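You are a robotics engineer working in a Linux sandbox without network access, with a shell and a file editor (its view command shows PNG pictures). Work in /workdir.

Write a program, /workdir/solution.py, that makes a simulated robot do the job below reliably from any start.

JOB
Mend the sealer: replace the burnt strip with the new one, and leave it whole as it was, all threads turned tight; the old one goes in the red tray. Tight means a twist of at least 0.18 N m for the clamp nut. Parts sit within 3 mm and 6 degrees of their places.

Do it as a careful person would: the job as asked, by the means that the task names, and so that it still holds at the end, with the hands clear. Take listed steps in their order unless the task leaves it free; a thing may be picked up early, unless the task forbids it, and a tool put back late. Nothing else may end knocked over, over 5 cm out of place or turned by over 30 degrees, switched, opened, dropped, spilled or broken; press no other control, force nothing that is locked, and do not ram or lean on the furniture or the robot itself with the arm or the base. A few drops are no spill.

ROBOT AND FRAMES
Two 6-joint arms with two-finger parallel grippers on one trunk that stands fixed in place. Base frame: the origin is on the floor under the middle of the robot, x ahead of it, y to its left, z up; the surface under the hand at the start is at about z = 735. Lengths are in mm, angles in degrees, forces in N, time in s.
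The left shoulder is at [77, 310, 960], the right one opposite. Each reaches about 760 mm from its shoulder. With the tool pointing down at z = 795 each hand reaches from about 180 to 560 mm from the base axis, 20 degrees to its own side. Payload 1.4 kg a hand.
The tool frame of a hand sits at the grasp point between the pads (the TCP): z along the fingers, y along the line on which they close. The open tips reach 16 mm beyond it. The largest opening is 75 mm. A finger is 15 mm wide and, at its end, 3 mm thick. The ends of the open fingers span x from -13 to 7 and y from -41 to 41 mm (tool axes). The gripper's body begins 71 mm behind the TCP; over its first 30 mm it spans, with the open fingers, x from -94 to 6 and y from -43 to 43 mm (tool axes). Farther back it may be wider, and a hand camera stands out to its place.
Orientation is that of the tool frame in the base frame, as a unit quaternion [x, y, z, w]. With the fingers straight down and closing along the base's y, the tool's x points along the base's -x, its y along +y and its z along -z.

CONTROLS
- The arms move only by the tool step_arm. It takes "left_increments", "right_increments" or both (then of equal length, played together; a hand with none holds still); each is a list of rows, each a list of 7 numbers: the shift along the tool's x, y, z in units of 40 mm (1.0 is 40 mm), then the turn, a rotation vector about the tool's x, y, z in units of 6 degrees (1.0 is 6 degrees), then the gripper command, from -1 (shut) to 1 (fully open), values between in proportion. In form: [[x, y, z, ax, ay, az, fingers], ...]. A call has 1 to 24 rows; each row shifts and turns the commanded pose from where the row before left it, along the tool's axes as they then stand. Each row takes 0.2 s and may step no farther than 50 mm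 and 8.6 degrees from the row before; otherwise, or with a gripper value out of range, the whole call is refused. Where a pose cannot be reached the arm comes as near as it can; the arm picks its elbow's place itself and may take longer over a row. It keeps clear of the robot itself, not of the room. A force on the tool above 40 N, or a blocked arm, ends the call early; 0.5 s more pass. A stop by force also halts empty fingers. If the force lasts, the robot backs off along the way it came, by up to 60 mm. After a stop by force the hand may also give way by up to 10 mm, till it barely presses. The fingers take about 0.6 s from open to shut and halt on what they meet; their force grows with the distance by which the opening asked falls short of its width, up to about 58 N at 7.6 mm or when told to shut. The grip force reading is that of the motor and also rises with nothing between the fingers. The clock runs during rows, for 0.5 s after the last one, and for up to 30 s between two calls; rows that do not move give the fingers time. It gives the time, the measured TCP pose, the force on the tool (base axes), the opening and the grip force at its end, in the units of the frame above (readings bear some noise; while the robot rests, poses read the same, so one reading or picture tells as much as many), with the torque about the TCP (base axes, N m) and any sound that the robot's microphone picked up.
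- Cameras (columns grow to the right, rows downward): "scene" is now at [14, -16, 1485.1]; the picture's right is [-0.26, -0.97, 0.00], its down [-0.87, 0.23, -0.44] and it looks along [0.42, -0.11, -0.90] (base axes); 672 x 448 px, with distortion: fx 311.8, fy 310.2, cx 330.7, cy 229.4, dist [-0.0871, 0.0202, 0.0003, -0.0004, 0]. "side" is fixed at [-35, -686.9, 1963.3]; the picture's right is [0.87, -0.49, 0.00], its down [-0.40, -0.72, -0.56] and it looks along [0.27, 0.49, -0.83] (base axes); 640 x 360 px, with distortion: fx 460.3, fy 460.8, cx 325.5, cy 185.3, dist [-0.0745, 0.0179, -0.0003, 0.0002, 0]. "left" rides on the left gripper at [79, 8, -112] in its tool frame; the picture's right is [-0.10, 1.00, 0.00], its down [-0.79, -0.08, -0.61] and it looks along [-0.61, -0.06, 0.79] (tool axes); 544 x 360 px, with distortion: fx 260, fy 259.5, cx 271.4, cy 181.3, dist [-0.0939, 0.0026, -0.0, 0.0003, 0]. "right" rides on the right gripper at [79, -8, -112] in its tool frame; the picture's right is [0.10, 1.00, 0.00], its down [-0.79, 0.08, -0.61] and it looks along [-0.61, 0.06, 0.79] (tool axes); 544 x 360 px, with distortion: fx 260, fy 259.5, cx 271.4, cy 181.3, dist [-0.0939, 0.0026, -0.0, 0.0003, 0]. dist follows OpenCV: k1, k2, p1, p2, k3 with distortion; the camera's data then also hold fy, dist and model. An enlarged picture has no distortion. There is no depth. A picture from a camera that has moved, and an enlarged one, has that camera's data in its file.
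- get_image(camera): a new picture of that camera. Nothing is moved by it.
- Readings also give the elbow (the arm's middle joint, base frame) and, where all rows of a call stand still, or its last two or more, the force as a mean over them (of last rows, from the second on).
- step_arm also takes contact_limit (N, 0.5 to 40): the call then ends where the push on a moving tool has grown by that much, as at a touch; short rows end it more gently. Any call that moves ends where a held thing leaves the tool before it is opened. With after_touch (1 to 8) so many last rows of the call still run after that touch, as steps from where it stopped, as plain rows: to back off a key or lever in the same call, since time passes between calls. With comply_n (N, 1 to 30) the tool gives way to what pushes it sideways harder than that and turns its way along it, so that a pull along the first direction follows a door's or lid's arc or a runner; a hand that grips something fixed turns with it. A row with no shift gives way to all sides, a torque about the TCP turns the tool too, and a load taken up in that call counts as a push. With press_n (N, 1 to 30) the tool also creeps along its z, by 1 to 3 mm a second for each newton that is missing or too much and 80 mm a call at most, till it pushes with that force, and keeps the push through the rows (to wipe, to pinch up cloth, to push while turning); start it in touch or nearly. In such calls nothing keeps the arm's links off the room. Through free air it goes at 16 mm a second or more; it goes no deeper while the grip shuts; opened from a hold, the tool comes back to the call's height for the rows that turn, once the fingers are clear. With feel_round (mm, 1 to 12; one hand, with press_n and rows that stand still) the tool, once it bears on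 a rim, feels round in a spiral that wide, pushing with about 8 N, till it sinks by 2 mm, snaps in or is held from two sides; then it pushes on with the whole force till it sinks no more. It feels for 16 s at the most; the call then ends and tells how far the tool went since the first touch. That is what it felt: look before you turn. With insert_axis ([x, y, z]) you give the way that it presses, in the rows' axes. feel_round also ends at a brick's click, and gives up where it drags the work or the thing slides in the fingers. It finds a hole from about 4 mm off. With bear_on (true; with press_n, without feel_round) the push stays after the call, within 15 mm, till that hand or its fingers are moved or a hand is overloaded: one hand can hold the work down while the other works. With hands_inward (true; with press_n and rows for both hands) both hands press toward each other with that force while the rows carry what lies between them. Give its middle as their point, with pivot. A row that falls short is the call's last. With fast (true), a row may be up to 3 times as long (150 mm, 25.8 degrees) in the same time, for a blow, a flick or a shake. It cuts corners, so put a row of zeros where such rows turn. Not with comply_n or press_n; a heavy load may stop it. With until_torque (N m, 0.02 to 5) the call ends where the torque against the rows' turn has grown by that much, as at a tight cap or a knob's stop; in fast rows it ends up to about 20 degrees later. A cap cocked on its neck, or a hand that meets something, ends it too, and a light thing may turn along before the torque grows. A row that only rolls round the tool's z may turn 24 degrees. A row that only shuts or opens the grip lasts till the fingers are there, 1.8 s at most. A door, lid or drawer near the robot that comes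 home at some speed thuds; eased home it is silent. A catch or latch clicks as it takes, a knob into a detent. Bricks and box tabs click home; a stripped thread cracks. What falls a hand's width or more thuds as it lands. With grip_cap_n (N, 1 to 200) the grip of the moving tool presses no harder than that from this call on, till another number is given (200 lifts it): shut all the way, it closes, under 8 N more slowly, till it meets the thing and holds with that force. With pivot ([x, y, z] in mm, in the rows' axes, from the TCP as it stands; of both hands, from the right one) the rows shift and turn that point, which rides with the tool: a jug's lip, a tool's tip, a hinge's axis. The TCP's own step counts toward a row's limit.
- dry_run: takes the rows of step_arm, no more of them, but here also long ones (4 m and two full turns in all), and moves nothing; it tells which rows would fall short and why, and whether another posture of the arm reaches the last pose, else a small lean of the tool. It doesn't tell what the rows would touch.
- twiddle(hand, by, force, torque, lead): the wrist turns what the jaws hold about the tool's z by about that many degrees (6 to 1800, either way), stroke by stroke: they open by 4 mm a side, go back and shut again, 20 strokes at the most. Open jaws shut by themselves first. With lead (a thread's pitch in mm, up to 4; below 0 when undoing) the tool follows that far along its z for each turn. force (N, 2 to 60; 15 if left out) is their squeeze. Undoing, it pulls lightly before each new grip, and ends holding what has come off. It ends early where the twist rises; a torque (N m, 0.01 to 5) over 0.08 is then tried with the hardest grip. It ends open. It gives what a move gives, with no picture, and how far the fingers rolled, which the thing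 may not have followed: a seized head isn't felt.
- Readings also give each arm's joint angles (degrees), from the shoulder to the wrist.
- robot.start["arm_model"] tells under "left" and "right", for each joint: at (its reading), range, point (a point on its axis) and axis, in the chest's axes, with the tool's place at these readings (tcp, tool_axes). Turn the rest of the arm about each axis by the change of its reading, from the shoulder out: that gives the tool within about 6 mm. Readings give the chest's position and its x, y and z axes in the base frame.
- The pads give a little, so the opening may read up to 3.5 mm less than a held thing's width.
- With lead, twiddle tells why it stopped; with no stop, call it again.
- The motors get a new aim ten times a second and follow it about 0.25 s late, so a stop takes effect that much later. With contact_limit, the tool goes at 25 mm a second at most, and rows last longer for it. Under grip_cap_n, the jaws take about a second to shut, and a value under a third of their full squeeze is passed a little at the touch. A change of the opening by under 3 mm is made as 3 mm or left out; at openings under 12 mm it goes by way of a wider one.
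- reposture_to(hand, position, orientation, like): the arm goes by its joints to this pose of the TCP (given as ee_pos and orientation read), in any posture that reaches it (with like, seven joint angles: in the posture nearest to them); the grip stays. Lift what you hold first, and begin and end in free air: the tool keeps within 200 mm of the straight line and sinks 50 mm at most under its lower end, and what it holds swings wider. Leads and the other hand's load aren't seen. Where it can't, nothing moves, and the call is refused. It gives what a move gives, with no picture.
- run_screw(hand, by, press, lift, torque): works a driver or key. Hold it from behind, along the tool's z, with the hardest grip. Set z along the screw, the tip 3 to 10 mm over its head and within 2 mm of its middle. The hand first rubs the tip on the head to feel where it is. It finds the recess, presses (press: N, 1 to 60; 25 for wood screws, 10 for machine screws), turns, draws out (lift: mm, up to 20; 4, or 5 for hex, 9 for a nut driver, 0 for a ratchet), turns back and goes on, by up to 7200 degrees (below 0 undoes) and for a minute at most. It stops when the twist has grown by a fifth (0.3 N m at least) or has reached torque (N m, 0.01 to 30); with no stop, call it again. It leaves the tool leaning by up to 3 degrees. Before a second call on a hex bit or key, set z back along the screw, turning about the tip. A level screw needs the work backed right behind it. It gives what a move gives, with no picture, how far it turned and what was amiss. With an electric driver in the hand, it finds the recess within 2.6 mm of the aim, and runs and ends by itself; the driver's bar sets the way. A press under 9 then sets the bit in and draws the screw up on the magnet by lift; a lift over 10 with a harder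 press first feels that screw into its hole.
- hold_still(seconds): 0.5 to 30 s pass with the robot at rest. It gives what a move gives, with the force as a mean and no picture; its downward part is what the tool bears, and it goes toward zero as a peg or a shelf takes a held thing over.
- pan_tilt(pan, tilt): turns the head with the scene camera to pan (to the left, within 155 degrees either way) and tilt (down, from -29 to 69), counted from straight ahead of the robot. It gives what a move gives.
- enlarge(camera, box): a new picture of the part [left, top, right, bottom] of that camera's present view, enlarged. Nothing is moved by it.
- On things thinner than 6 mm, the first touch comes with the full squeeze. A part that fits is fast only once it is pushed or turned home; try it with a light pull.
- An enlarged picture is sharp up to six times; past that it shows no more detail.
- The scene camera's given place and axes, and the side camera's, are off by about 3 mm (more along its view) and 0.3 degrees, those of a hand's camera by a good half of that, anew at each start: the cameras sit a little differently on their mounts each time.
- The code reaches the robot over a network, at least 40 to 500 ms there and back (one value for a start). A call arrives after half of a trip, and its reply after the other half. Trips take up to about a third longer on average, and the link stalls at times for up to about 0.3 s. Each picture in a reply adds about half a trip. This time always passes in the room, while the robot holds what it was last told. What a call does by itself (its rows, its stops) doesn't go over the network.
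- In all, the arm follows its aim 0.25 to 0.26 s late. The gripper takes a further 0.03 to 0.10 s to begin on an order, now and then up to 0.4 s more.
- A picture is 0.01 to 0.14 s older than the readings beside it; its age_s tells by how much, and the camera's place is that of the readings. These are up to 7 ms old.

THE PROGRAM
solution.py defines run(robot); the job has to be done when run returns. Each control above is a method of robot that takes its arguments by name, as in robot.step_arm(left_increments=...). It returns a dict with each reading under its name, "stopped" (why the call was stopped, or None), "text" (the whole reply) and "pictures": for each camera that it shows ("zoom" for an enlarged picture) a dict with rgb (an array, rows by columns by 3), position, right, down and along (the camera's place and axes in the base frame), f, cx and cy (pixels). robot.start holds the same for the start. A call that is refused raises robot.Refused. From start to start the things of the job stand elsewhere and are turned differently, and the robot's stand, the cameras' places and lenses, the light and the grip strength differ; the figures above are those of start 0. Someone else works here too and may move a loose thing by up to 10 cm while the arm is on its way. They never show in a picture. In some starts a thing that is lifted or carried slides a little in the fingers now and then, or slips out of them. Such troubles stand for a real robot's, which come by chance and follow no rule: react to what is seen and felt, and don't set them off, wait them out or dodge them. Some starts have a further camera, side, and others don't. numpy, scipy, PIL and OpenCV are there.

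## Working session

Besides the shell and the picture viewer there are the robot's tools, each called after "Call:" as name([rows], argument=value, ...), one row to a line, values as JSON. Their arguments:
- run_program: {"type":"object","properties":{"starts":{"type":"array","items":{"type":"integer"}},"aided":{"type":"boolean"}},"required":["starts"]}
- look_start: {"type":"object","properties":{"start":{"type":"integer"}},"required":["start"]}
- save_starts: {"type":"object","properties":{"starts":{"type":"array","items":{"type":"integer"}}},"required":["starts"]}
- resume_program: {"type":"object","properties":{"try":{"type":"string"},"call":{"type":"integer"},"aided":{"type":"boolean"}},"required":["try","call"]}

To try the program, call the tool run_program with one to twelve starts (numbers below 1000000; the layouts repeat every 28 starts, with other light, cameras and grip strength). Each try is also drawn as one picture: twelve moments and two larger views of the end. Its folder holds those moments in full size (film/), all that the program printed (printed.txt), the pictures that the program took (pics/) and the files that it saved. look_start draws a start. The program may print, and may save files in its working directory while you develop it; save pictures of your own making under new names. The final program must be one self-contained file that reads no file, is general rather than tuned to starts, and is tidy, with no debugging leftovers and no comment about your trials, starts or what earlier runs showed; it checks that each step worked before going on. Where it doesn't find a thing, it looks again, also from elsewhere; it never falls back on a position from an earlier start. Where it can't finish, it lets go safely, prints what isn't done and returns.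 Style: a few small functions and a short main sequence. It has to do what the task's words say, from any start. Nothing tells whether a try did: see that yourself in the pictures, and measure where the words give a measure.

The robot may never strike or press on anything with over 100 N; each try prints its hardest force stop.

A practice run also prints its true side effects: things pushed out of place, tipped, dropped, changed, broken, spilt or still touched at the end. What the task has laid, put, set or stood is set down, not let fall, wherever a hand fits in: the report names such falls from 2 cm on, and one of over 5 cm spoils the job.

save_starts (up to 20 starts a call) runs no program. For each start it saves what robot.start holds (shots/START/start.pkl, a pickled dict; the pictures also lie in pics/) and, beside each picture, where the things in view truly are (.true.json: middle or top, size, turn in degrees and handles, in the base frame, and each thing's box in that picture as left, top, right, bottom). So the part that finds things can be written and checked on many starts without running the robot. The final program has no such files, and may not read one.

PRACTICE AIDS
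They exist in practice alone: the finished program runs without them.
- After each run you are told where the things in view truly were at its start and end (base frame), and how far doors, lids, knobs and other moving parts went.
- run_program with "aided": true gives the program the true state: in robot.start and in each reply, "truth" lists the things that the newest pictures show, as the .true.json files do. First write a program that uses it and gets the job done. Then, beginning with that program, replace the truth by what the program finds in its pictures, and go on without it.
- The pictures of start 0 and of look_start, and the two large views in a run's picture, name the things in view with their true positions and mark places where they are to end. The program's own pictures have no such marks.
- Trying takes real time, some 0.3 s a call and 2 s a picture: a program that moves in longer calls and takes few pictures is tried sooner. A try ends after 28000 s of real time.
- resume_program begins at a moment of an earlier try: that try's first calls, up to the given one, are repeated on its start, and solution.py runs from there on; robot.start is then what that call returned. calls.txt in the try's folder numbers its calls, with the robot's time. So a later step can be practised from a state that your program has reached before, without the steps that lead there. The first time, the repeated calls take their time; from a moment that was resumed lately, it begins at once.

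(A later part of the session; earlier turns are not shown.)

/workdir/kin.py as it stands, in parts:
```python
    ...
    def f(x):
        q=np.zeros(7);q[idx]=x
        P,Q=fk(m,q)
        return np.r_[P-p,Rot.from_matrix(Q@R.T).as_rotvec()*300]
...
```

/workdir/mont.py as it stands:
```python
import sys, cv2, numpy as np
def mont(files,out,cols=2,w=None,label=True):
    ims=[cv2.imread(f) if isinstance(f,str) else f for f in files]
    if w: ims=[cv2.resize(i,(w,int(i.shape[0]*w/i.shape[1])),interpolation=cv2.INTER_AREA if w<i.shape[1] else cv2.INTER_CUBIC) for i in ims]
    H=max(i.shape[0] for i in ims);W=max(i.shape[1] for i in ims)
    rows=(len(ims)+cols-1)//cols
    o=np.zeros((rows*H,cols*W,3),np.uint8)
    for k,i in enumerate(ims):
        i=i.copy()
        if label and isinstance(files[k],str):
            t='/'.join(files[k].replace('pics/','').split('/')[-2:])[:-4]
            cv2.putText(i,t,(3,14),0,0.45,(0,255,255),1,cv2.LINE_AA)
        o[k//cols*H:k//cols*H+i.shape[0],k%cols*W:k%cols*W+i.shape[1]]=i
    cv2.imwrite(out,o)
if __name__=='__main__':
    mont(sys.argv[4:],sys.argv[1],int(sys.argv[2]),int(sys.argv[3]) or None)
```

View /workdir/tmp/a.png

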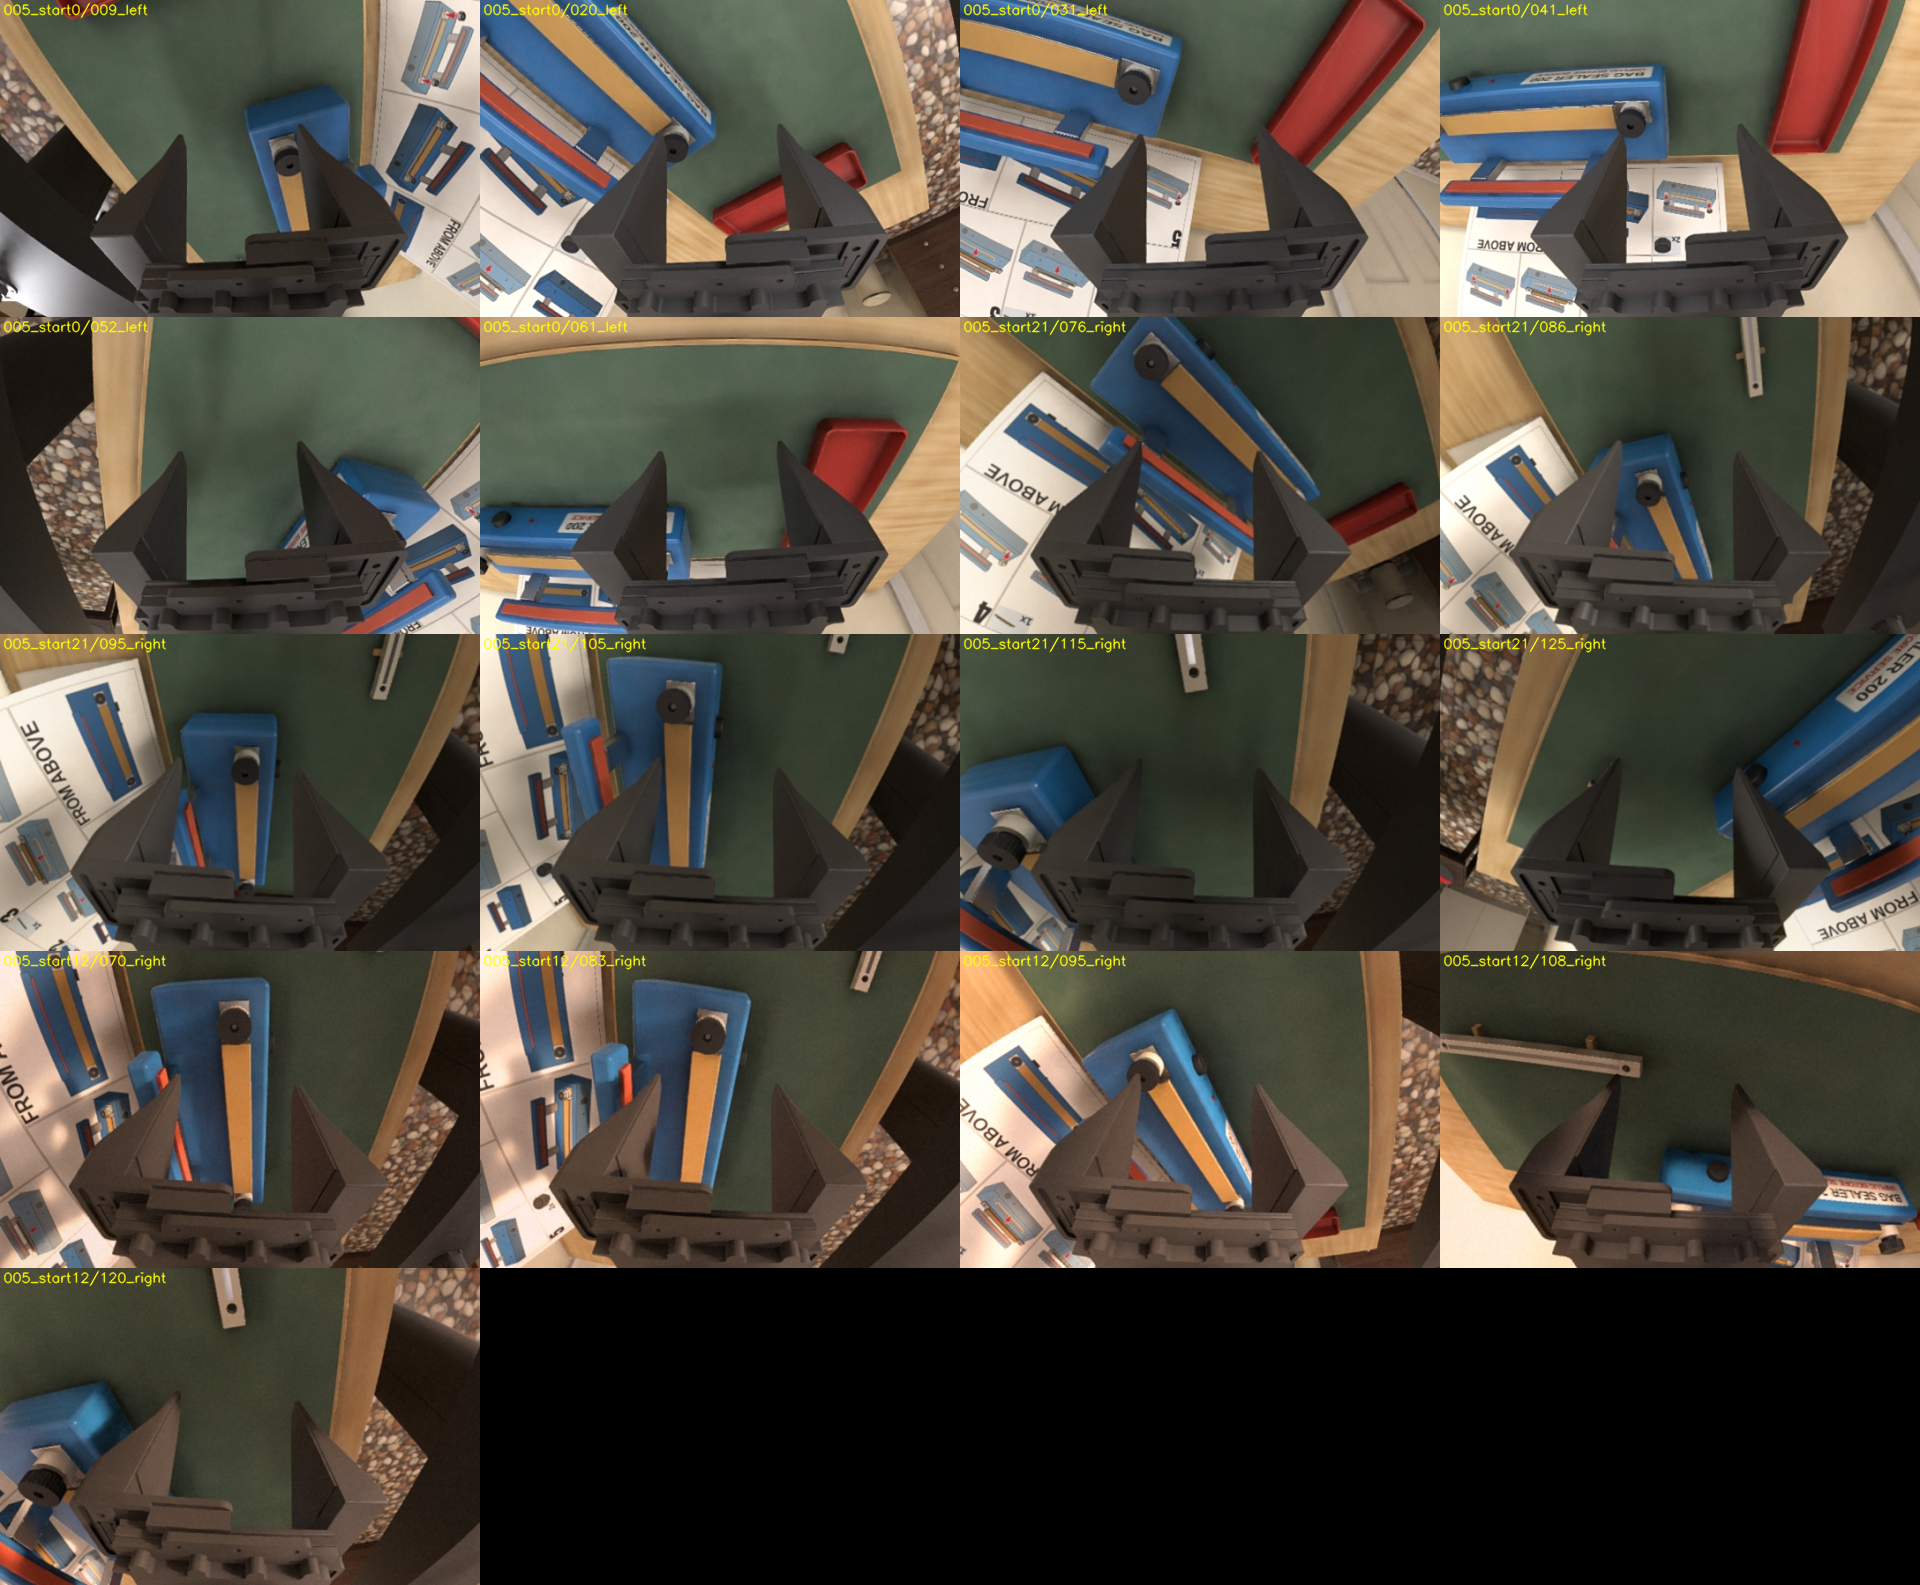

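View /workdir/tmp/b.png

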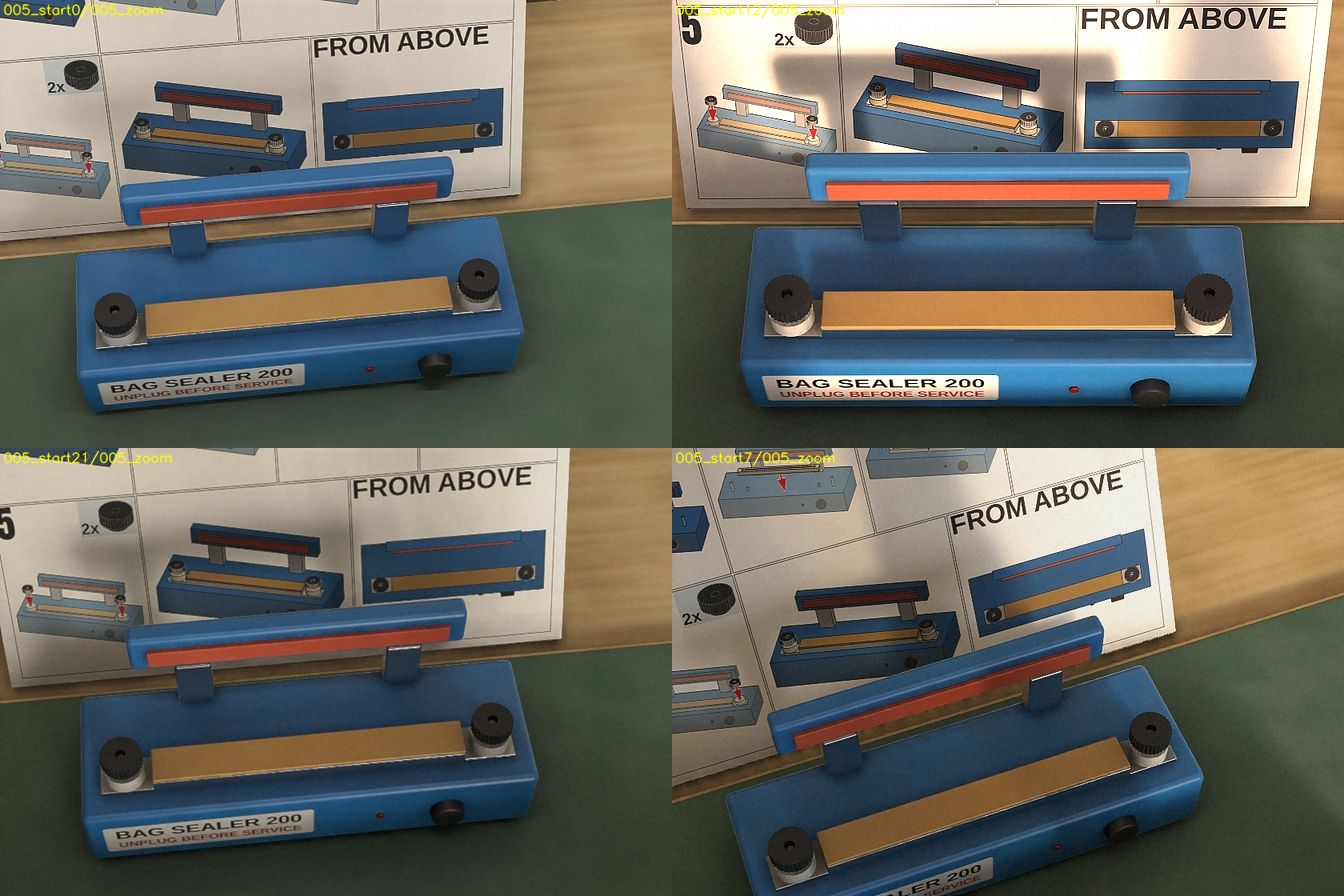

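```bash
cd /workdir; cat > vis.py <<'E'
import numpy as np, cv2, pickle, itertools
from scipy.spatial.transform import Rotation as Rot
np.set_printoptions(precision=2,suppress=True,linewidth=160)
def unit(v): return v/np.linalg.norm(v,axis=-1,keepdims=True)
def pose(p=(0,0,0),R=None):
    T=np.eye(4);T[:3,3]=p
    if R is not None:T[:3,:3]=R
    return T
def twist(x): return pose(x[:3],Rot.from_rotvec(np.radians(x[3:6])).as_matrix())
def untwist(T): return np.r_[T[:3,3],np.degrees(Rot.from_matrix(T[:3,:3]).as_rotvec())]
def apply(T,P): return np.asarray(P)@T[:3,:3].T+T[:3,3]
inv=np.linalg.inv
class View:
    def __init__(s,pic):
        s.rgb=pic['rgb'].astype(np.float32)
        s.T=pose(pic['position'],Rot.from_matrix(np.array([pic['right'],pic['down'],pic['along']]).T).as_matrix())
        s.f=np.array([pic['f'],pic.get('fy',pic['f'])]);s.c=np.array([pic['cx'],pic['cy']]);s.dist=np.array(pic.get('dist',[0]*5),float)
        s.size=np.array(s.rgb.shape[1::-1])
    def px(s,C):
        x=C[...,:2]/np.maximum(C[...,2:],1.)
        r2=np.minimum((x*x).sum(-1,keepdims=True),2.6);k1,k2,p1,p2,_=s.dist
        xy=x[...,:1]*x[...,1:]
        return s.c+s.f*(x*(1+k1*r2+k2*r2*r2)+2*xy*[p1,p2]+(r2+2*x*x)*[p2,p1])
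    def project(s,P,T=None): return s.px(apply(inv(s.T if T is None else T),P))
    def ray(s,uv,T=None):
        K=np.array([[s.f[0],0,s.c[0]],[0,s.f[1],s.c[1]],[0,0,1]])
        x=cv2.undistortPointsIter(np.array(uv,float).reshape(-1,1,2),K,s.dist,None,None,(3,20,1e-4))[:,0]
        return np.c_[x,np.ones(len(x))]@(s.T if T is None else T)[:3,:3].T
    def hit(s,uv,axis,val,T=None):
        T=s.T if T is None else T
        d=s.ray(uv,T);return T[:3,3]+d*((val-T[axis,3])/d[:,axis])[:,None]
def load(run):
    st,log=pickle.load(open(f'runs/{run}/log.pkl','rb'));return st,log
E
python3 - <<'E'
from vis import *
st,log=load('005_start12')
print(log[1][1]['pictures']['zoom'].keys(), log[2][1].keys(),log[2][1]['pictures']['left'].keys())
v=View(log[1][1]['pictures']['zoom'])
cv2.imwrite('tmp/a.png',cv2.resize(v.rgb[130:430,50:610,::-1],None,fx=3,fy=3,interpolation=cv2.INTER_CUBIC))
print(v.T)
# colours
for run in ['005_start0','005_start12','005_start21','005_start7']:
    st,log=load(run);print(run,[ (k,log[i][1]['pictures'][k]['f'],log[i][1]['pictures'][k]['dist']) for i,k in((0,'scene'),(2,'left'),(-1,'right'))])
    for i,k in((2,'left'),(-1,'right')):
        r=log[i][1];v=View(r['pictures'][k]);T=pose(r[k+'_ee_pos'],Rot.from_quat(r[k+'_orientation']).as_matrix());print(untwist(inv(T)@v.T))
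E
```

```text
dict_keys(['position', 'right', 'down', 'along', 'f', 'cx', 'cy', 'age_s', 'rgb']) dict_keys(['stopped', 'text', 'taken', 'truth', 'pictures']) dict_keys(['position', 'right', 'down', 'along', 'f', 'cx', 'cy', 'fy', 'dist', 'model', 'age_s', 'rgb'])
[[  -0.     -0.85    0.53   22.9 ]
 [  -1.      0.     -0.     -0.1 ]
 [  -0.     -0.53   -0.85 1492.  ]
 [   0.      0.      0.      1.  ]]
005_start0 [('scene', 311.8, array([-0.09,  0.02,  0.  , -0.  ,  0.  ])), ('left', 260.0, array([-0.09,  0.  , -0.  ,  0.  ,  0.  ])), ('right', 260.0, array([-0.09,  0.  , -0.  ,  0.  ,  0.  ]))][ WARN:0@0.228] global loadsave.cpp:1063 imwrite_ Unsupported depth image for selected encoder is fallbacked to CV_8U.
Traceback (most recent call last):
  File "<stdin>", line 11, in <module>
KeyError: 'left_ee_pos'
```

View /workdir/tmp/a.png

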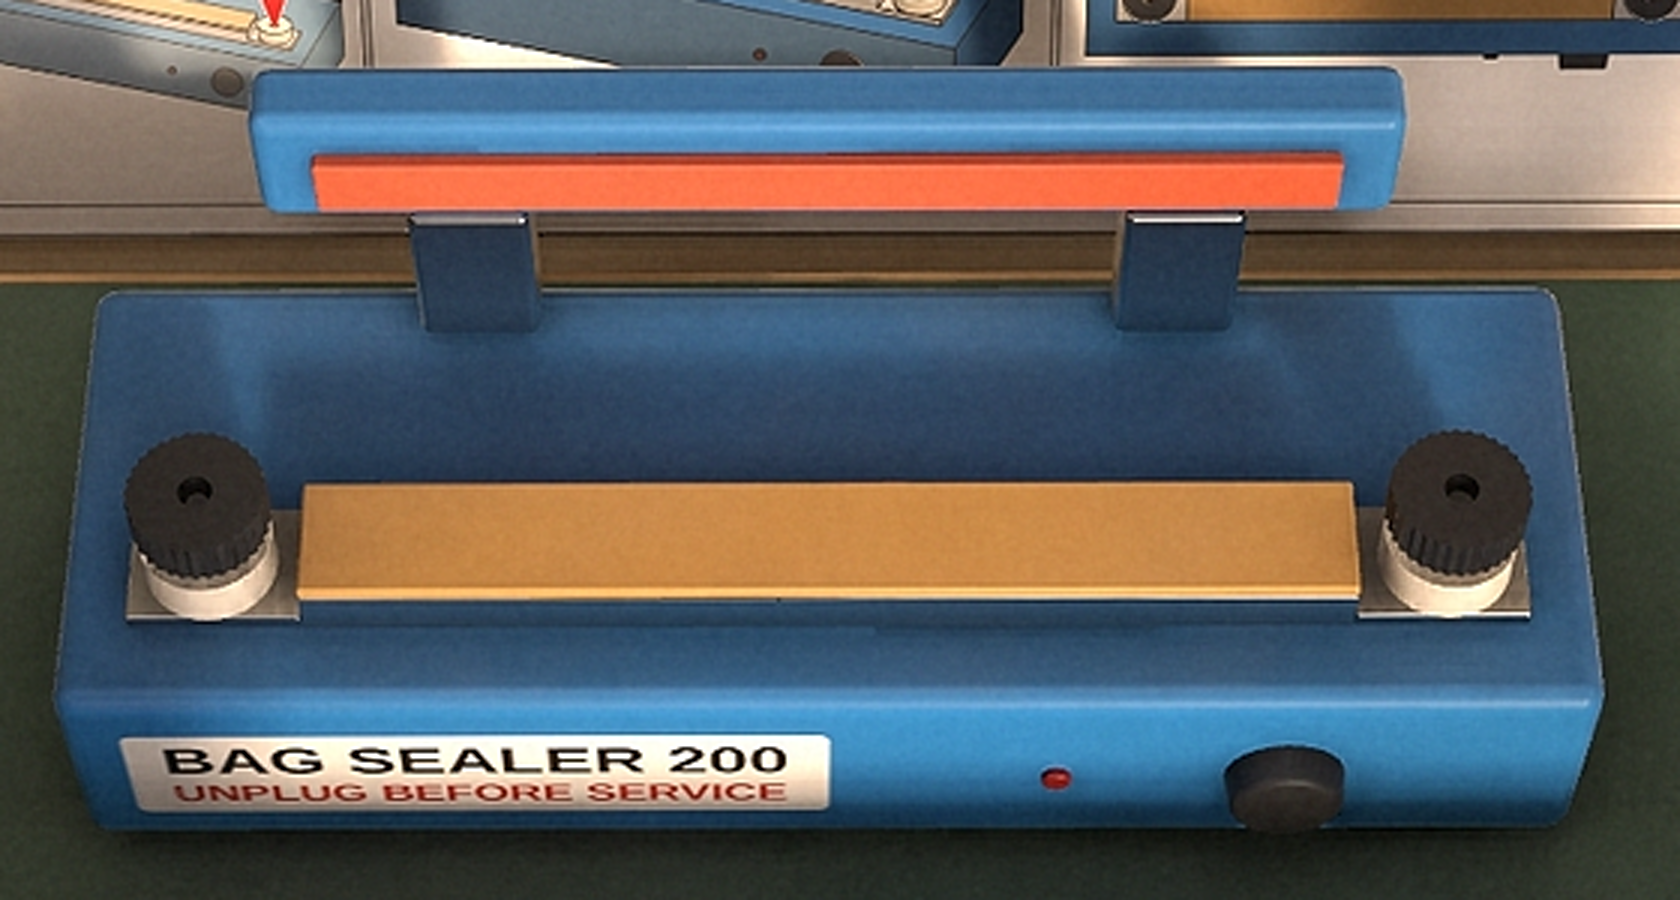

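```bash
cd /workdir; python3 - <<'E'
from vis import *
st,log=load('005_start12')
v=View(log[1][1]['pictures']['zoom'])
def h(n,u,w,ax,val): print(n,v.hit([[50+(u+.5)/3-.5,130+(w+.5)/3-.5]],ax,val)[0]-[445,0,804])
h('nutL hole',194,490,2,834);h('nutR hole',1462,487,2,834);h('nutL left',124,495,2,834);h('nutL right',271,490,2,834)
h('tan BL',304,485,2,818);h('tan BR',1353,483,2,818);h('tan FL',299,592,2,818);h('tan FR',1359,590,2,818)
h('tab FL',127,617,2,808);h('tab FR',1530,615,2,808)
h('body back',800,291,2,803);h('body front hl',800,693,2,803);h('body L',72,520,2,803);h('body R',1586,520,2,803);h('bottom',900,828,2,748)
h('lid top back',800,68,2,873);h('lid hl',800,122,2,873);h('lidL',252,100,2,873);h('lidR',1405,100,2,873)
h('mat back',30,283,2,746)
for x in (500,504):
  h('red TL',314,163,0,x);h('red TR',1342,160,0,x);h('red BL',317,210,0,x)
for x in (415,417):
  h('label TL',120,738,0,x);h('label BR',829,810,0,x)
h('leg L',425,331,2,804);h('leg L',540,331,2,804)
for run in ['005_start0','005_start12','005_start21','005_start7']:
    r,log=load(run)
    for k in('left','right'):
        v=View(r['pictures'][k]);T=pose(r[k+'_ee_pos'],Rot.from_quat(r[k+'_orientation']).as_matrix());print(untwist(inv(T)@v.T),v.f,v.c,v.dist*100)
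    print(r['pictures']['scene']['f'])
E
```

```text
nutL hole [  1.12 115.82  30.  ]
nutR hole [   1.45 -124.7    30.  ]
nutL left [  0.01 129.    30.  ]
nutL right [  1.09 101.22  30.  ]
tan BL [12.53 97.34 14.  ]
tan BR [  12.71 -106.61   14.  ]
tan FL [-11.82  96.76  14.  ]
tan FR [ -11.65 -106.02   14.  ]
tab FL [-11.34 131.09   4.  ]
tab FR [ -11.27 -140.26    4.  ]
body back [69.33  0.93 -1.  ]
body front hl [-25.59   0.96  -1.  ]
body L [ 14.04 144.85  -1.  ]
body R [  13.62 -154.42   -1.  ]
bottom [-25.7  -19.33 -56.  ]
lid top back [71.55  0.81 69.  ]
lid hl [58.58  0.81 69.  ]
lidL [ 63.98 104.77  69.  ]
lidR [  63.67 -113.97   69.  ]
mat back [112.41 171.98 -58.  ]
red TL [55.   93.25 61.13]
red TR [  55.   -102.21   61.7 ]
red BL [55.   94.19 46.19]
red TL [59.   94.04 55.87]
red TR [  59.   -103.06   56.45]
red BL [59.   94.98 40.81]
label TL [-30.   132.87 -10.51]
label BR [-30.    -4.77 -40.26]
label TL [-28.   133.55 -14.07]
label BR [-28.    -4.8  -43.97]
leg L [58.76 77.14  0.  ]
leg L [58.73 53.77  0.  ]
[  79.29    8.05 -111.35  -28.56  -31.44   91.74] [260.  259.5] [271.4 181.3] [-9.39  0.26 -0.    0.03  0.  ]
[  77.71   -7.42 -112.61  -30.67  -27.78   81.  ] [260.  259.5] [271.4 181.3] [-9.39  0.26 -0.    0.03  0.  ]
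311.8
[  79.26    7.2  -111.43  -28.49  -31.32   91.77] [260.  259.5] [271.4 181.3] [-9.39  0.26 -0.    0.03  0.  ]
[  79.9    -6.34 -112.28  -30.61  -27.71   81.04] [260.  259.5] [271.4 181.3] [-9.39  0.26 -0.    0.03  0.  ]
357.9
[  79.1     7.96 -111.76  -28.48  -31.43   91.85] [260.  259.5] [271.4 181.3] [-9.39  0.26 -0.    0.03  0.  ]
[  78.29   -8.54 -112.27  -30.54  -27.78   81.13] [260.  259.5] [271.4 181.3] [-9.39  0.26 -0.    0.03  0.  ]
316.9
[  78.97    7.31 -111.52  -28.51  -31.56   91.82] [260.  259.5] [271.4 181.3] [-9.39  0.26 -0.    0.03  0.  ]
[  80.24   -7.29 -112.47  -30.47  -27.81   81.19] [260.  259.5] [271.4 181.3] [-9.39  0.26 -0.    0.03  0.  ]
321.0
```

```bash
cd /workdir; python3 - <<'E'
from vis import *
crops=[]
for k in('left','right'):
    X=[];ims=[]
    for s in range(28):
        r=pickle.load(open(f'shots/{s}/start.pkl','rb'))
        v=View(r['pictures'][k]);T=pose(r[k+'_ee_pos'],Rot.from_quat(r[k+'_orientation']).as_matrix());X.append(np.r_[untwist(inv(T)@v.T),v.f,v.c,v.dist[:2]*100,r[k+'_opening']])
        ims.append(v.rgb)
    X=np.array(X);print(k,X.mean(0),'\n',X.std(0))
    m=np.mean([i/i.mean()*110 for i in ims],0);crops.append(m)
    row=np.hstack([cv2.resize(i[130:180,185:225]/i[130:180,185:225].mean()*110,None,fx=4,fy=4,interpolation=cv2.INTER_CUBIC) for i in ims[:13]]);crops.append(row)
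o=np.vstack([cv2.resize(np.hstack([crops[0],crops[2]]),(2080,688),interpolation=cv2.INTER_CUBIC),crops[1],crops[3]])
cv2.imwrite('tmp/a.png',np.clip(o[...,::-1],0,255).astype(np.uint8))
E
```

```text
left [  79.01    7.76 -111.57  -28.45  -31.39   91.78  260.    259.5   271.4   181.3    -9.39    0.26   74.97] 
 [0.3  0.33 0.23 0.08 0.09 0.05 0.   0.   0.   0.   0.   0.   0.07]
right [  78.84   -7.73 -112.47  -30.57  -27.74   81.08  260.    259.5   271.4   181.3    -9.39    0.26   74.97] 
 [1.   1.05 0.16 0.08 0.07 0.05 0.   0.   0.   0.   0.   0.   0.07]
```

View /workdir/tmp/a.png

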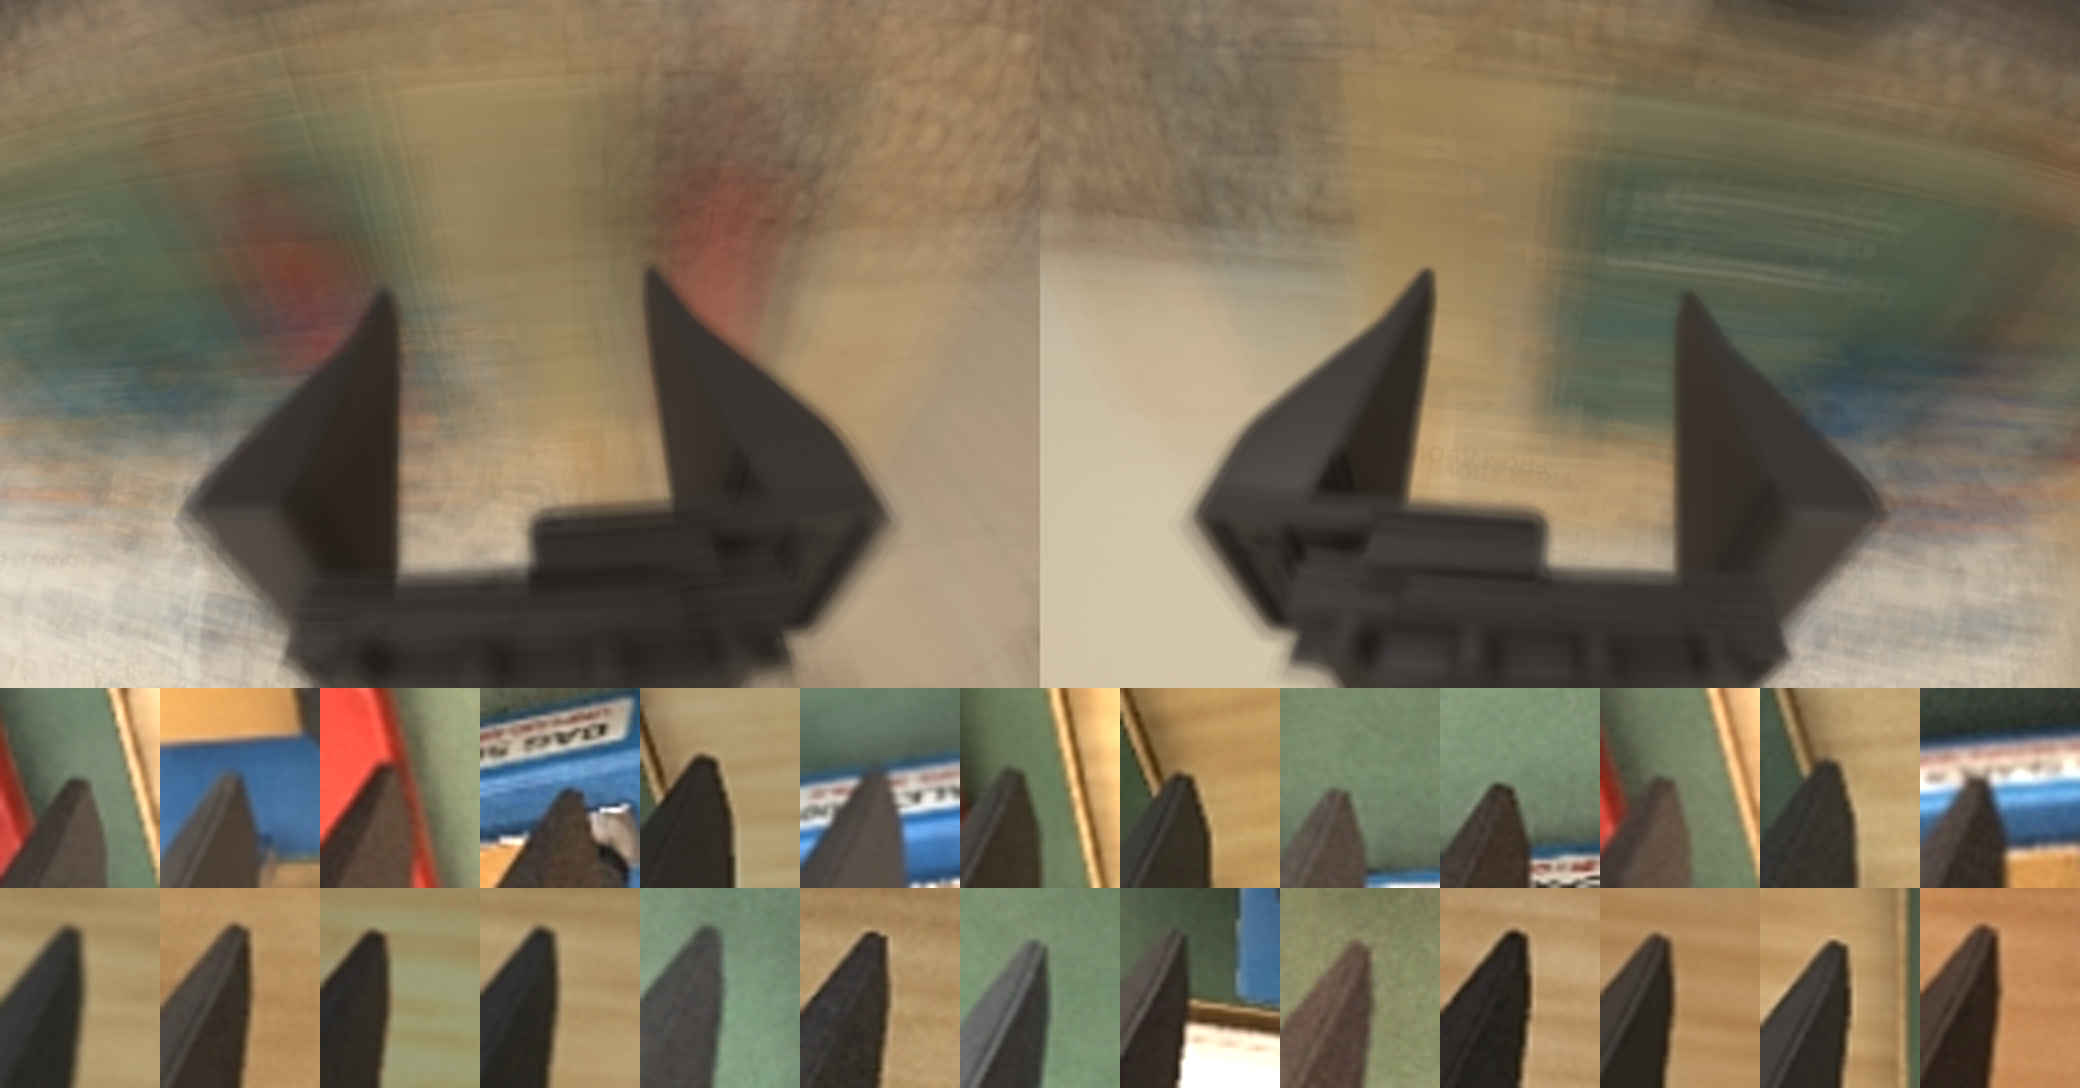

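```bash
cd /workdir; cat >> vis.py <<'E'

from scipy.ndimage import map_coordinates, gaussian_filter1d
def features(rgb):
    r,g,b=np.log(np.moveaxis(rgb,-1,0)+8)
    return {'blue':np.clip((b-r-.15)/.5,0,1),'green':np.clip((g-r+.25)/.4,0,1)*np.clip((g-b+.15)/.2,0,1),'tan':np.clip((r-b-.1)/.6,0,1),'red':np.clip((r-g-.3)/.4,0,1)}
def box_outline(eye,lo,hi,r,gap):
    lo,hi=np.add(lo,r),np.subtract(hi,r);P=[];N=[];D=[];I=np.eye(3)
    for a in range(3):
        b,c=(a+1)%3,(a+2)%3
        n=int((hi[a]-lo[a])/gap)
        if n<1:continue
        for sb,sc in itertools.product((-1,1),repeat=2):
            p=np.zeros(3);p[b]=hi[b] if sb>0 else lo[b];p[c]=hi[c] if sc>0 else lo[c]
            if (sb*(eye[b]-p[b])>0)==(sc*(eye[c]-p[c])>0):continue
            nn=unit(np.cross(I[a],eye-p));nn*=np.sign(nn@(sb*I[b]+sc*I[c]))
            P+=list(p+r*nn+np.outer(np.linspace(lo[a],hi[a],n+2)[1:-1],I[a]));N+=[nn]*n;D+=[I[a]]*n
    return np.array([P,N,D]).reshape(3,-1,3)
def rect_outline(lo,hi,z,gap):
    P=[];N=[];D=[];I=np.eye(3)
    for a in (0,1):
        n=int((hi[a]-lo[a])/gap)
        for s,e in((-1,lo),(1,hi)):
            P+=list(z*I[2]+e[1-a]*I[1-a]+np.outer(np.linspace(lo[a],hi[a],n+2)[1:-1],I[a]));N+=[s*I[1-a]]*n;D+=[I[a]]*n
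    return np.array([P,N,D])
def hidden(eye,P,lo,hi):
    d=P-eye;d=np.where(abs(d)<1e-6,1e-6,d)
    a,b=(np.array(lo)-eye)/d,(np.array(hi)-eye)/d
    t0,t1=np.minimum(a,b).max(1),np.maximum(a,b).min(1)
    return (t0<t1)&(t0<1)&(t1>0)
G0=dict(bx0=-28,bx1=72,by=150,bz0=-58,br=4,lx0=56,lx1=72,ly=110,lz0=40,lz1=70,lr=3,rx0=53,ry=98,rz0=48,rz1=62,tx=12.5,ty=102,tz0=11,tz1=14,tr=1,mx0=-213,mx1=113,my=418,mz=-58)
def model(eye,G):
    g=type('G',(),G)
    B={'body':((g.bx0,-g.by,g.bz0),(g.bx1,g.by,0),g.br,'blue',6),
       'lid':((g.lx0,-g.ly,g.lz0),(g.lx1,g.ly,g.lz1),g.lr,'blue',8),
       'pad':((g.rx0,-g.ry,g.rz0),(g.lx0,g.ry,g.rz1),.5,'red',5),
       'tan':((-g.tx,-g.ty,g.tz0),(g.tx,g.ty,g.tz1),g.tr,'tan',5)}
    occ=[(np.subtract(lo,1),np.add(hi,1),k) for k,(lo,hi,*_) in B.items()]+[((-15,s*120-17,1),(15,s*120+17,32),'n') for s in(-1,1)]+[((56,s*70-14,1),(73,s*70+14,40),'leg') for s in(-1,1)]+[((-40,-92,-44),(-29,-64,-14),'knob')]
    out=[]
    for k,(lo,hi,r,f,gap) in B.items():
        E=box_outline(eye,lo,hi,r,gap);out.append((k,f,E))
    out.append(('mat','green',rect_outline((g.mx0,-g.my),(g.mx1,g.my),g.mz,14)))
    res=[]
    for k,f,E in out:
        ok=np.ones(E.shape[1],bool)
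        for lo,hi,kk in occ:
            if kk!=k and not(k=='pad' and kk=='lid' and eye[0]<56): ok&=~hidden(eye,E[0],lo,hi)
        res.append((k,f,E,ok))
    return res
def handmask(side):
    m=np.zeros((360,544),np.uint8)
    for poly in([(201,145),(213,170),(213,305),(150,320),(88,268),(170,185)],[(338,133),(440,212),(473,268),(430,335),(345,270),(333,160)],[(272,260),(440,260),(425,360),(140,360),(150,292),(272,292)]):
        p=np.array(poly)
        if side=='right':p[:,0]=544-p[:,0]
        cv2.fillPoly(m,[p],1)
    return cv2.dilate(m,np.ones((7,7)))>0
def sample(img,uv):
    return cv2.remap(img,uv[...,0].astype(np.float32),uv[...,1].astype(np.float32),cv2.INTER_LINEAR,borderMode=cv2.BORDER_REPLICATE)
def lines(v,M,E,pivot):
    P,N,D=E;px=lambda Q:v.px(apply(M,Q))
    uv=px(P);t=unit(px(P+D*.1)-uv+1e-12);n=t[:,::-1]*[1,-1];n*=np.where(((px(P+N*.1)-uv)*n).sum(1)<0,-1,1)[:,None]
    g=np.stack([((px(P+e*.01)-uv)*n).sum(1)*100 for e in np.eye(3)],1)
    J=np.c_[g,np.radians(np.cross(P-pivot,g))]
    return uv,n,J
def step_response(v,feat,names,uv,n,reach,k=3):
    s=np.arange(-reach-k,reach+k+1);Q=uv[:,None]+n[:,None]*s[:,None]
    F=np.zeros(Q.shape[:2],np.float32)
    for f in set(names):F[names==f]=sample(feat[f],Q[names==f])
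    ker=np.r_[np.ones(k),0,-np.ones(k)][None]/k
    R=cv2.filter2D(F,-1,ker)[:,k:-k]
    free=cv2.erode((sample(v.free,Q)>.99).astype(np.uint8),np.ones((1,2*k+1)))[:,k:-k]
    return np.clip(R,0,None)*free,free
def crossing(v,uv,n,k=3):
    s=np.arange(-k,k+.1,.5)
    for _ in range(2):
        C=sample(v.rgb,uv[:,None]+n[:,None]*s[:,None])
        a,b=C[:,:2].mean(1),C[:,-2:].mean(1);d=a-b
        w=np.clip(((C-b[:,None])*d[:,None]).sum(2)/((d*d).sum(1)[:,None]+1),0,1)
        uv=uv+n*((w.mean(1)-.5)*len(s)*.5)[:,None]
    return uv
def gather(v,M,G):
    parts=model(inv(M)[:3,3],G)
    E=np.concatenate([p[2] for p in parts],1);ok=np.concatenate([p[3] for p in parts])
    names=np.concatenate([[p[1]]*len(p[3]) for p in parts]);ids=np.concatenate([[p[0]]*len(p[3]) for p in parts])
    C=apply(M,E[0]);uv=v.px(C)
    ok&=(C[:,2]>30)&(np.hypot(C[:,0],C[:,1])<1.6*C[:,2])&(uv>-30).all(1)&(uv<v.size+30).all(1)
    return E[:,ok],names[ok],ids[ok]
def fit(v,M,pivot,sig,G,rng=np.random.default_rng(0)):
    feat=features(cv2.GaussianBlur(v.rgb,(0,0),.7))
    about=lambda x:pose(pivot)@twist(x)@pose(-pivot)
    x0=np.zeros(6);M0=M;cov=np.diag(np.square(sig));W=inv(cov)
    for reach,blurs in((50,(12,8,6,4)),(16,(4,3,2))):
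        E,names,ids=gather(v,M,G);uv,n,J=lines(v,M,E,pivot)
        R,free=step_response(v,feat,names,uv,n,reach);R=R+.2*(1-free)*0
        mu=np.zeros(6);C=cov if reach==50 else C*4+cov*.01
        for b in blurs:
            S=gaussian_filter1d(R,b,axis=1)*b;S[:,[0,-1]]=0
            X=rng.multivariate_normal(mu,C,1500);X[0]=mu
            sc=S[np.arange(len(S)),np.clip(np.rint(X@J.T).astype(int)+reach,0,2*reach)].sum(1)-.5*np.einsum('ij,jk,ik->i',X+x0,W,X+x0)
            el=X[np.argsort(-sc)[:40]];mu=el.mean(0);C=np.cov(el.T)*1.5
        x0=x0+mu;M=M0@about(x0)
    for reach,c in((8,3),(5,1.5),(3,.8),(3,.6)):
        E,names,ids=gather(v,M,G);uv,n,J=lines(v,M,E,pivot)
        R,free=step_response(v,feat,names,uv,n,reach)
        j=R.argmax(1);ok=(R.max(1)>.35)&(j>0)&(j<2*reach)&free.all(1)
        q=crossing(v,uv+n*(j-reach)[:,None],n);r=((q-uv)*n).sum(1);dx=np.zeros(6)
        for _ in range(5):
            w=ok/(1+((r-J@dx)/c)**2)/1.
            H=J.T@(J*w[:,None])+W;dx=np.linalg.solve(H,J.T@(w*r)-W@x0)
        x0=x0+dx;M=M0@about(x0);r=r-J@dx
    return dict(M=M,x=x0,cov=inv(H),uv=uv,q=q,n=n,ok=ok,r=r,ids=ids,E=E,seen=free.all(1),J=J)
def draw(v,f,z=2):
    im=cv2.resize(np.clip(v.rgb[...,::-1],0,255).astype(np.uint8),None,fx=z,fy=z,interpolation=cv2.INTER_CUBIC)
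    for u,ok,r in zip(f['uv'],f['ok'],f['r']):
        cv2.circle(im,tuple(int((a+.5)*z*16-8) for a in u),20,(0,255,0) if ok and abs(r)<1 else (0,255,255) if ok else (0,0,255),-1,cv2.LINE_AA,4)
    return im
def handview(pic,side):
    v=View(pic);fr=(~handmask(side)).astype(np.float32);fr[[0,-1]]=0;fr[:,[0,-1]]=0;v.free=fr;return v
E
cat > t1.py <<'E'
from vis import *
import sys,time,re
from mont import mont
G=G0
out={}
for run in ['005_start0','005_start12','005_start21','005_start7']:
    st,log=load(run);c=np.array([t for t in st['truth'] if t['name']=='strip cover'][0]['centre']);S=pose([c[0],c[1],804])
    L=[l for l in open(f'runs/{run}/printed.txt') if ' cmd ' in l]
    ims=[];out[run]=[];prev={}
    for (k,r),l in zip(log[2:],L):
        num=[np.array(x.split(),float) for x in re.findall(r'\[([^\]]+)\]',l)]
        v=handview(r['pictures'][k],k)
        C=inv(pose(st[k+'_ee_pos'],Rot.from_quat(st[k+'_orientation']).as_matrix()))@View(st['pictures'][k]).T
        T=v.T@inv(C);piv=apply(inv(S),T[:3,3])
        t=time.time();f=fit(v,inv(v.T)@S,piv,[8,8,8,3.5,3.5,3],G)
        Tt=S@inv(f['M'])@inv(C)
        e=np.r_[Tt[:3,3]-T[:3,3],np.degrees(Rot.from_matrix(Tt[:3,:3]@T[:3,:3].T).as_rotvec())]
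        good=f['ok']&(abs(f['r'])<1)
        if run in sys.argv:print(k,e,good.sum(),f['seen'].sum(),np.sqrt(np.diag(f['cov']))[[2,3]],T[:3,3]-num[0]-num[1],round(num[-1][-1]))
        ims.append(draw(v,f,1));out[run].append(dict(k=k,v=v,f=f,T=T,Tt=Tt,q=num[-1],C=C,S=S,e=e))
    mont(ims[::3],f'tmp/{run}.png',4,500)
pickle.dump(out,open('tmp/fits.pkl','wb'))
E
python3 t1.py 005_start0
```

```text
left [ 2.53 -1.24  6.13 -0.13 -1.71 -0.1 ] 84 112 [0.35 0.29] [-0.65  0.89  0.03] -71
left [-1.72 -6.48  3.    0.71 -3.33  0.48] 141 206 [0.3  0.11] [ 0.36 -0.13 -0.12] 94
left [-3.47 -3.38  2.03 -0.12 -2.69  0.1 ] 160 204 [0.37 0.07] [-0.08  0.33 -0.05] 14
left [-2.26 -4.43  1.94  0.15 -3.45 -0.31] 230 283 [0.29 0.08] [0.3  0.29 0.07] 42
left [-0.1  -5.58  3.01 -0.01 -2.1  -0.02] 135 217 [0.25 0.16] [ 0.46  0.06 -0.05] 88
left [-1.25 -0.19  5.68  0.05 -2.64  0.25] 142 175 [0.44 0.19] [-0.61 -0.04 -0.27] -40
left [-0.96 -5.06  1.64  0.43 -3.14  0.46] 127 171 [0.59 0.36] [-0.78  0.44 -0.14] -66
left [-2.86 -8.69  2.65  0.72 -3.31  0.09] 149 216 [0.31 0.11] [ 0.12  0.39 -0.46] 93
left [-3.72 -5.52  2.46  0.17 -3.54  0.08] 150 219 [0.36 0.1 ] [-0.03  0.02 -0.1 ] 48
left [-2.16 -6.9   3.19  0.61 -3.38  0.5 ] 178 243 [0.29 0.1 ] [ 0.29  0.15 -0.2 ] 102
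left [-2.47 -1.71  4.19 -0.45 -2.57  0.08] 172 201 [0.34 0.11] [-0.5  -0.06  0.09] -24
left [-3.44 -5.39  2.23 -0.07 -3.24 -0.31] 219 321 [0.28 0.07] [-0.06 -0.07 -0.01] 36
left [-2.31 -2.75  1.97 -0.06 -3.02 -0.34] 181 289 [0.32 0.08] [-0.21 -0.05  0.11] 28
left [-2.14 -5.6   1.4  -0.02 -2.68  0.49] 170 250 [0.41 0.19] [-0.09 -0.08  0.19] 50
left [ 0.27 -3.27  5.04  0.77 -1.57 -0.61] 64 74 [0.96 0.34] [-0.65  0.26  0.07] -28
left [-4.89 -4.59 -3.02 -0.59 -3.94  0.08] 51 57 [0.72 0.13] [-0.23 -0.04  0.01] 22
left [-4.48 -0.94  0.64 -0.65 -2.9   0.19] 68 86 [1.67 0.36] [-0.52  0.25 -0.21] -25
left [-0.76 -2.19  2.43 -0.52 -1.99  0.18] 108 134 [0.22 0.16] [-0.57  0.1  -0.13] -36
left [-3.77 -4.64 -1.28 -0.47 -3.23  0.68] 83 105 [0.49 0.24] [-0.44  0.31  0.03] -31
left [-3.69 -3.43  2.45 -0.77 -2.08 -0.74] 136 176 [0.87 0.15] [0.09 0.21 0.15] 46
left [-3.68 -1.85  2.1  -0.47 -2.53 -0.26] 179 250 [0.47 0.08] [-0.03 -0.05  0.36] 35
left [-3.    1.08 -3.08 -1.29 -2.67  0.08] 63 73 [1.09 0.09] [-0.07 -0.01 -0.04] 26
right [-3.    3.09  4.13  1.18 -2.14  0.13] 125 187 [0.56 0.19] [ 2.08 -0.88 -0.12] -63
right [-6.03  3.45  3.07  1.43 -3.88  0.77] 216 284 [0.45 0.15] [ 0.62 -0.57 -0.16] -14
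right [-3.23  3.49  4.18  0.41 -2.96  0.64] 142 216 [0.41 0.07] [ 0.3   0.08 -0.4 ] 4
right [-4.46  6.42  2.46  0.27 -3.8  -0.29] 195 252 [0.43 0.22] [-0.06  0.19 -0.19] 26
right [-4.29  3.14  4.45 -0.08 -3.68  0.18] 209 292 [0.3  0.08] [-0.05  0.84 -0.26] 29
right [-5.22 -3.24  7.68  0.69 -3.53  0.09] 114 142 [0.39 0.23] [ 1.59 -0.76 -0.23] -54
right [-4.43  6.13  2.92  1.14 -3.1   0.29] 177 240 [0.44 0.15] [ 0.76 -0.33  0.02] -2
right [-6.05  4.75  6.53  0.94 -2.96  0.48] 165 204 [0.33 0.11] [ 1.28 -0.83 -0.36] -31
right [-4.7   4.3   2.76  1.26 -3.37  0.36] 156 196 [0.49 0.2 ] [ 0.6  -0.58 -0.43] 3
right [-4.86  1.33  9.94 -0.24 -3.42  0.14] 174 243 [0.53 0.2 ] [ 2.03 -1.81 -0.52] -64
right [-6.16  4.65  5.38  1.08 -3.17  0.18] 154 201 [0.44 0.17] [ 0.83 -0.61 -0.54] -9
right [-4.61  4.14  3.45  1.4  -2.77  0.28] 206 302 [0.36 0.11] [ 0.74 -0.11 -0.56] -13
right [-3.76  5.35  4.56  0.44 -2.85  0.48] 198 255 [0.28 0.06] [ 0.04  0.21 -0.24] 18
right [-3.26  3.24  5.46  1.17 -2.18  0.16] 126 200 [0.41 0.2 ] [ 2.04 -0.84 -0.03] -57
right [-7.96 -2.1   5.    1.59 -3.4   0.07] 97 112 [0.16 0.12] [ 2.76  0.01 -0.74] -58
right [-8.02  5.85  4.62  1.85 -2.34  0.42] 123 146 [0.39 0.15] [ 1.97 -0.65 -0.14] -44
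right [-5.    3.53  5.51  0.22 -3.48  0.5 ] 109 141 [0.33 0.12] [ 0.11  1.46 -0.43] 66
right [-4.63  0.34  4.21  1.06 -3.01  0.15] 78 85 [0.48 0.24] [ 1.93 -1.13 -0.49] -47
right [-5.33  4.88  2.78  0.63 -4.71  0.59] 52 56 [0.56 0.36] [ 0.32  1.63 -0.19] 80
right [-7.59 -1.52  3.38  0.62 -4.01  0.18] 30 35 [2.19 0.3 ] [ 1.4  -0.82 -0.08] -43
right [-3.82  4.38 -9.14  7.68 -2.96  0.62] 50 76 [1.52 0.32] [ 0.4  -0.22 -0.34] 8
right [-4.06  7.62  5.76  0.68 -3.01  0.43] 134 162 [0.37 0.18] [ 0.56  1.75 -0.06] 80
```

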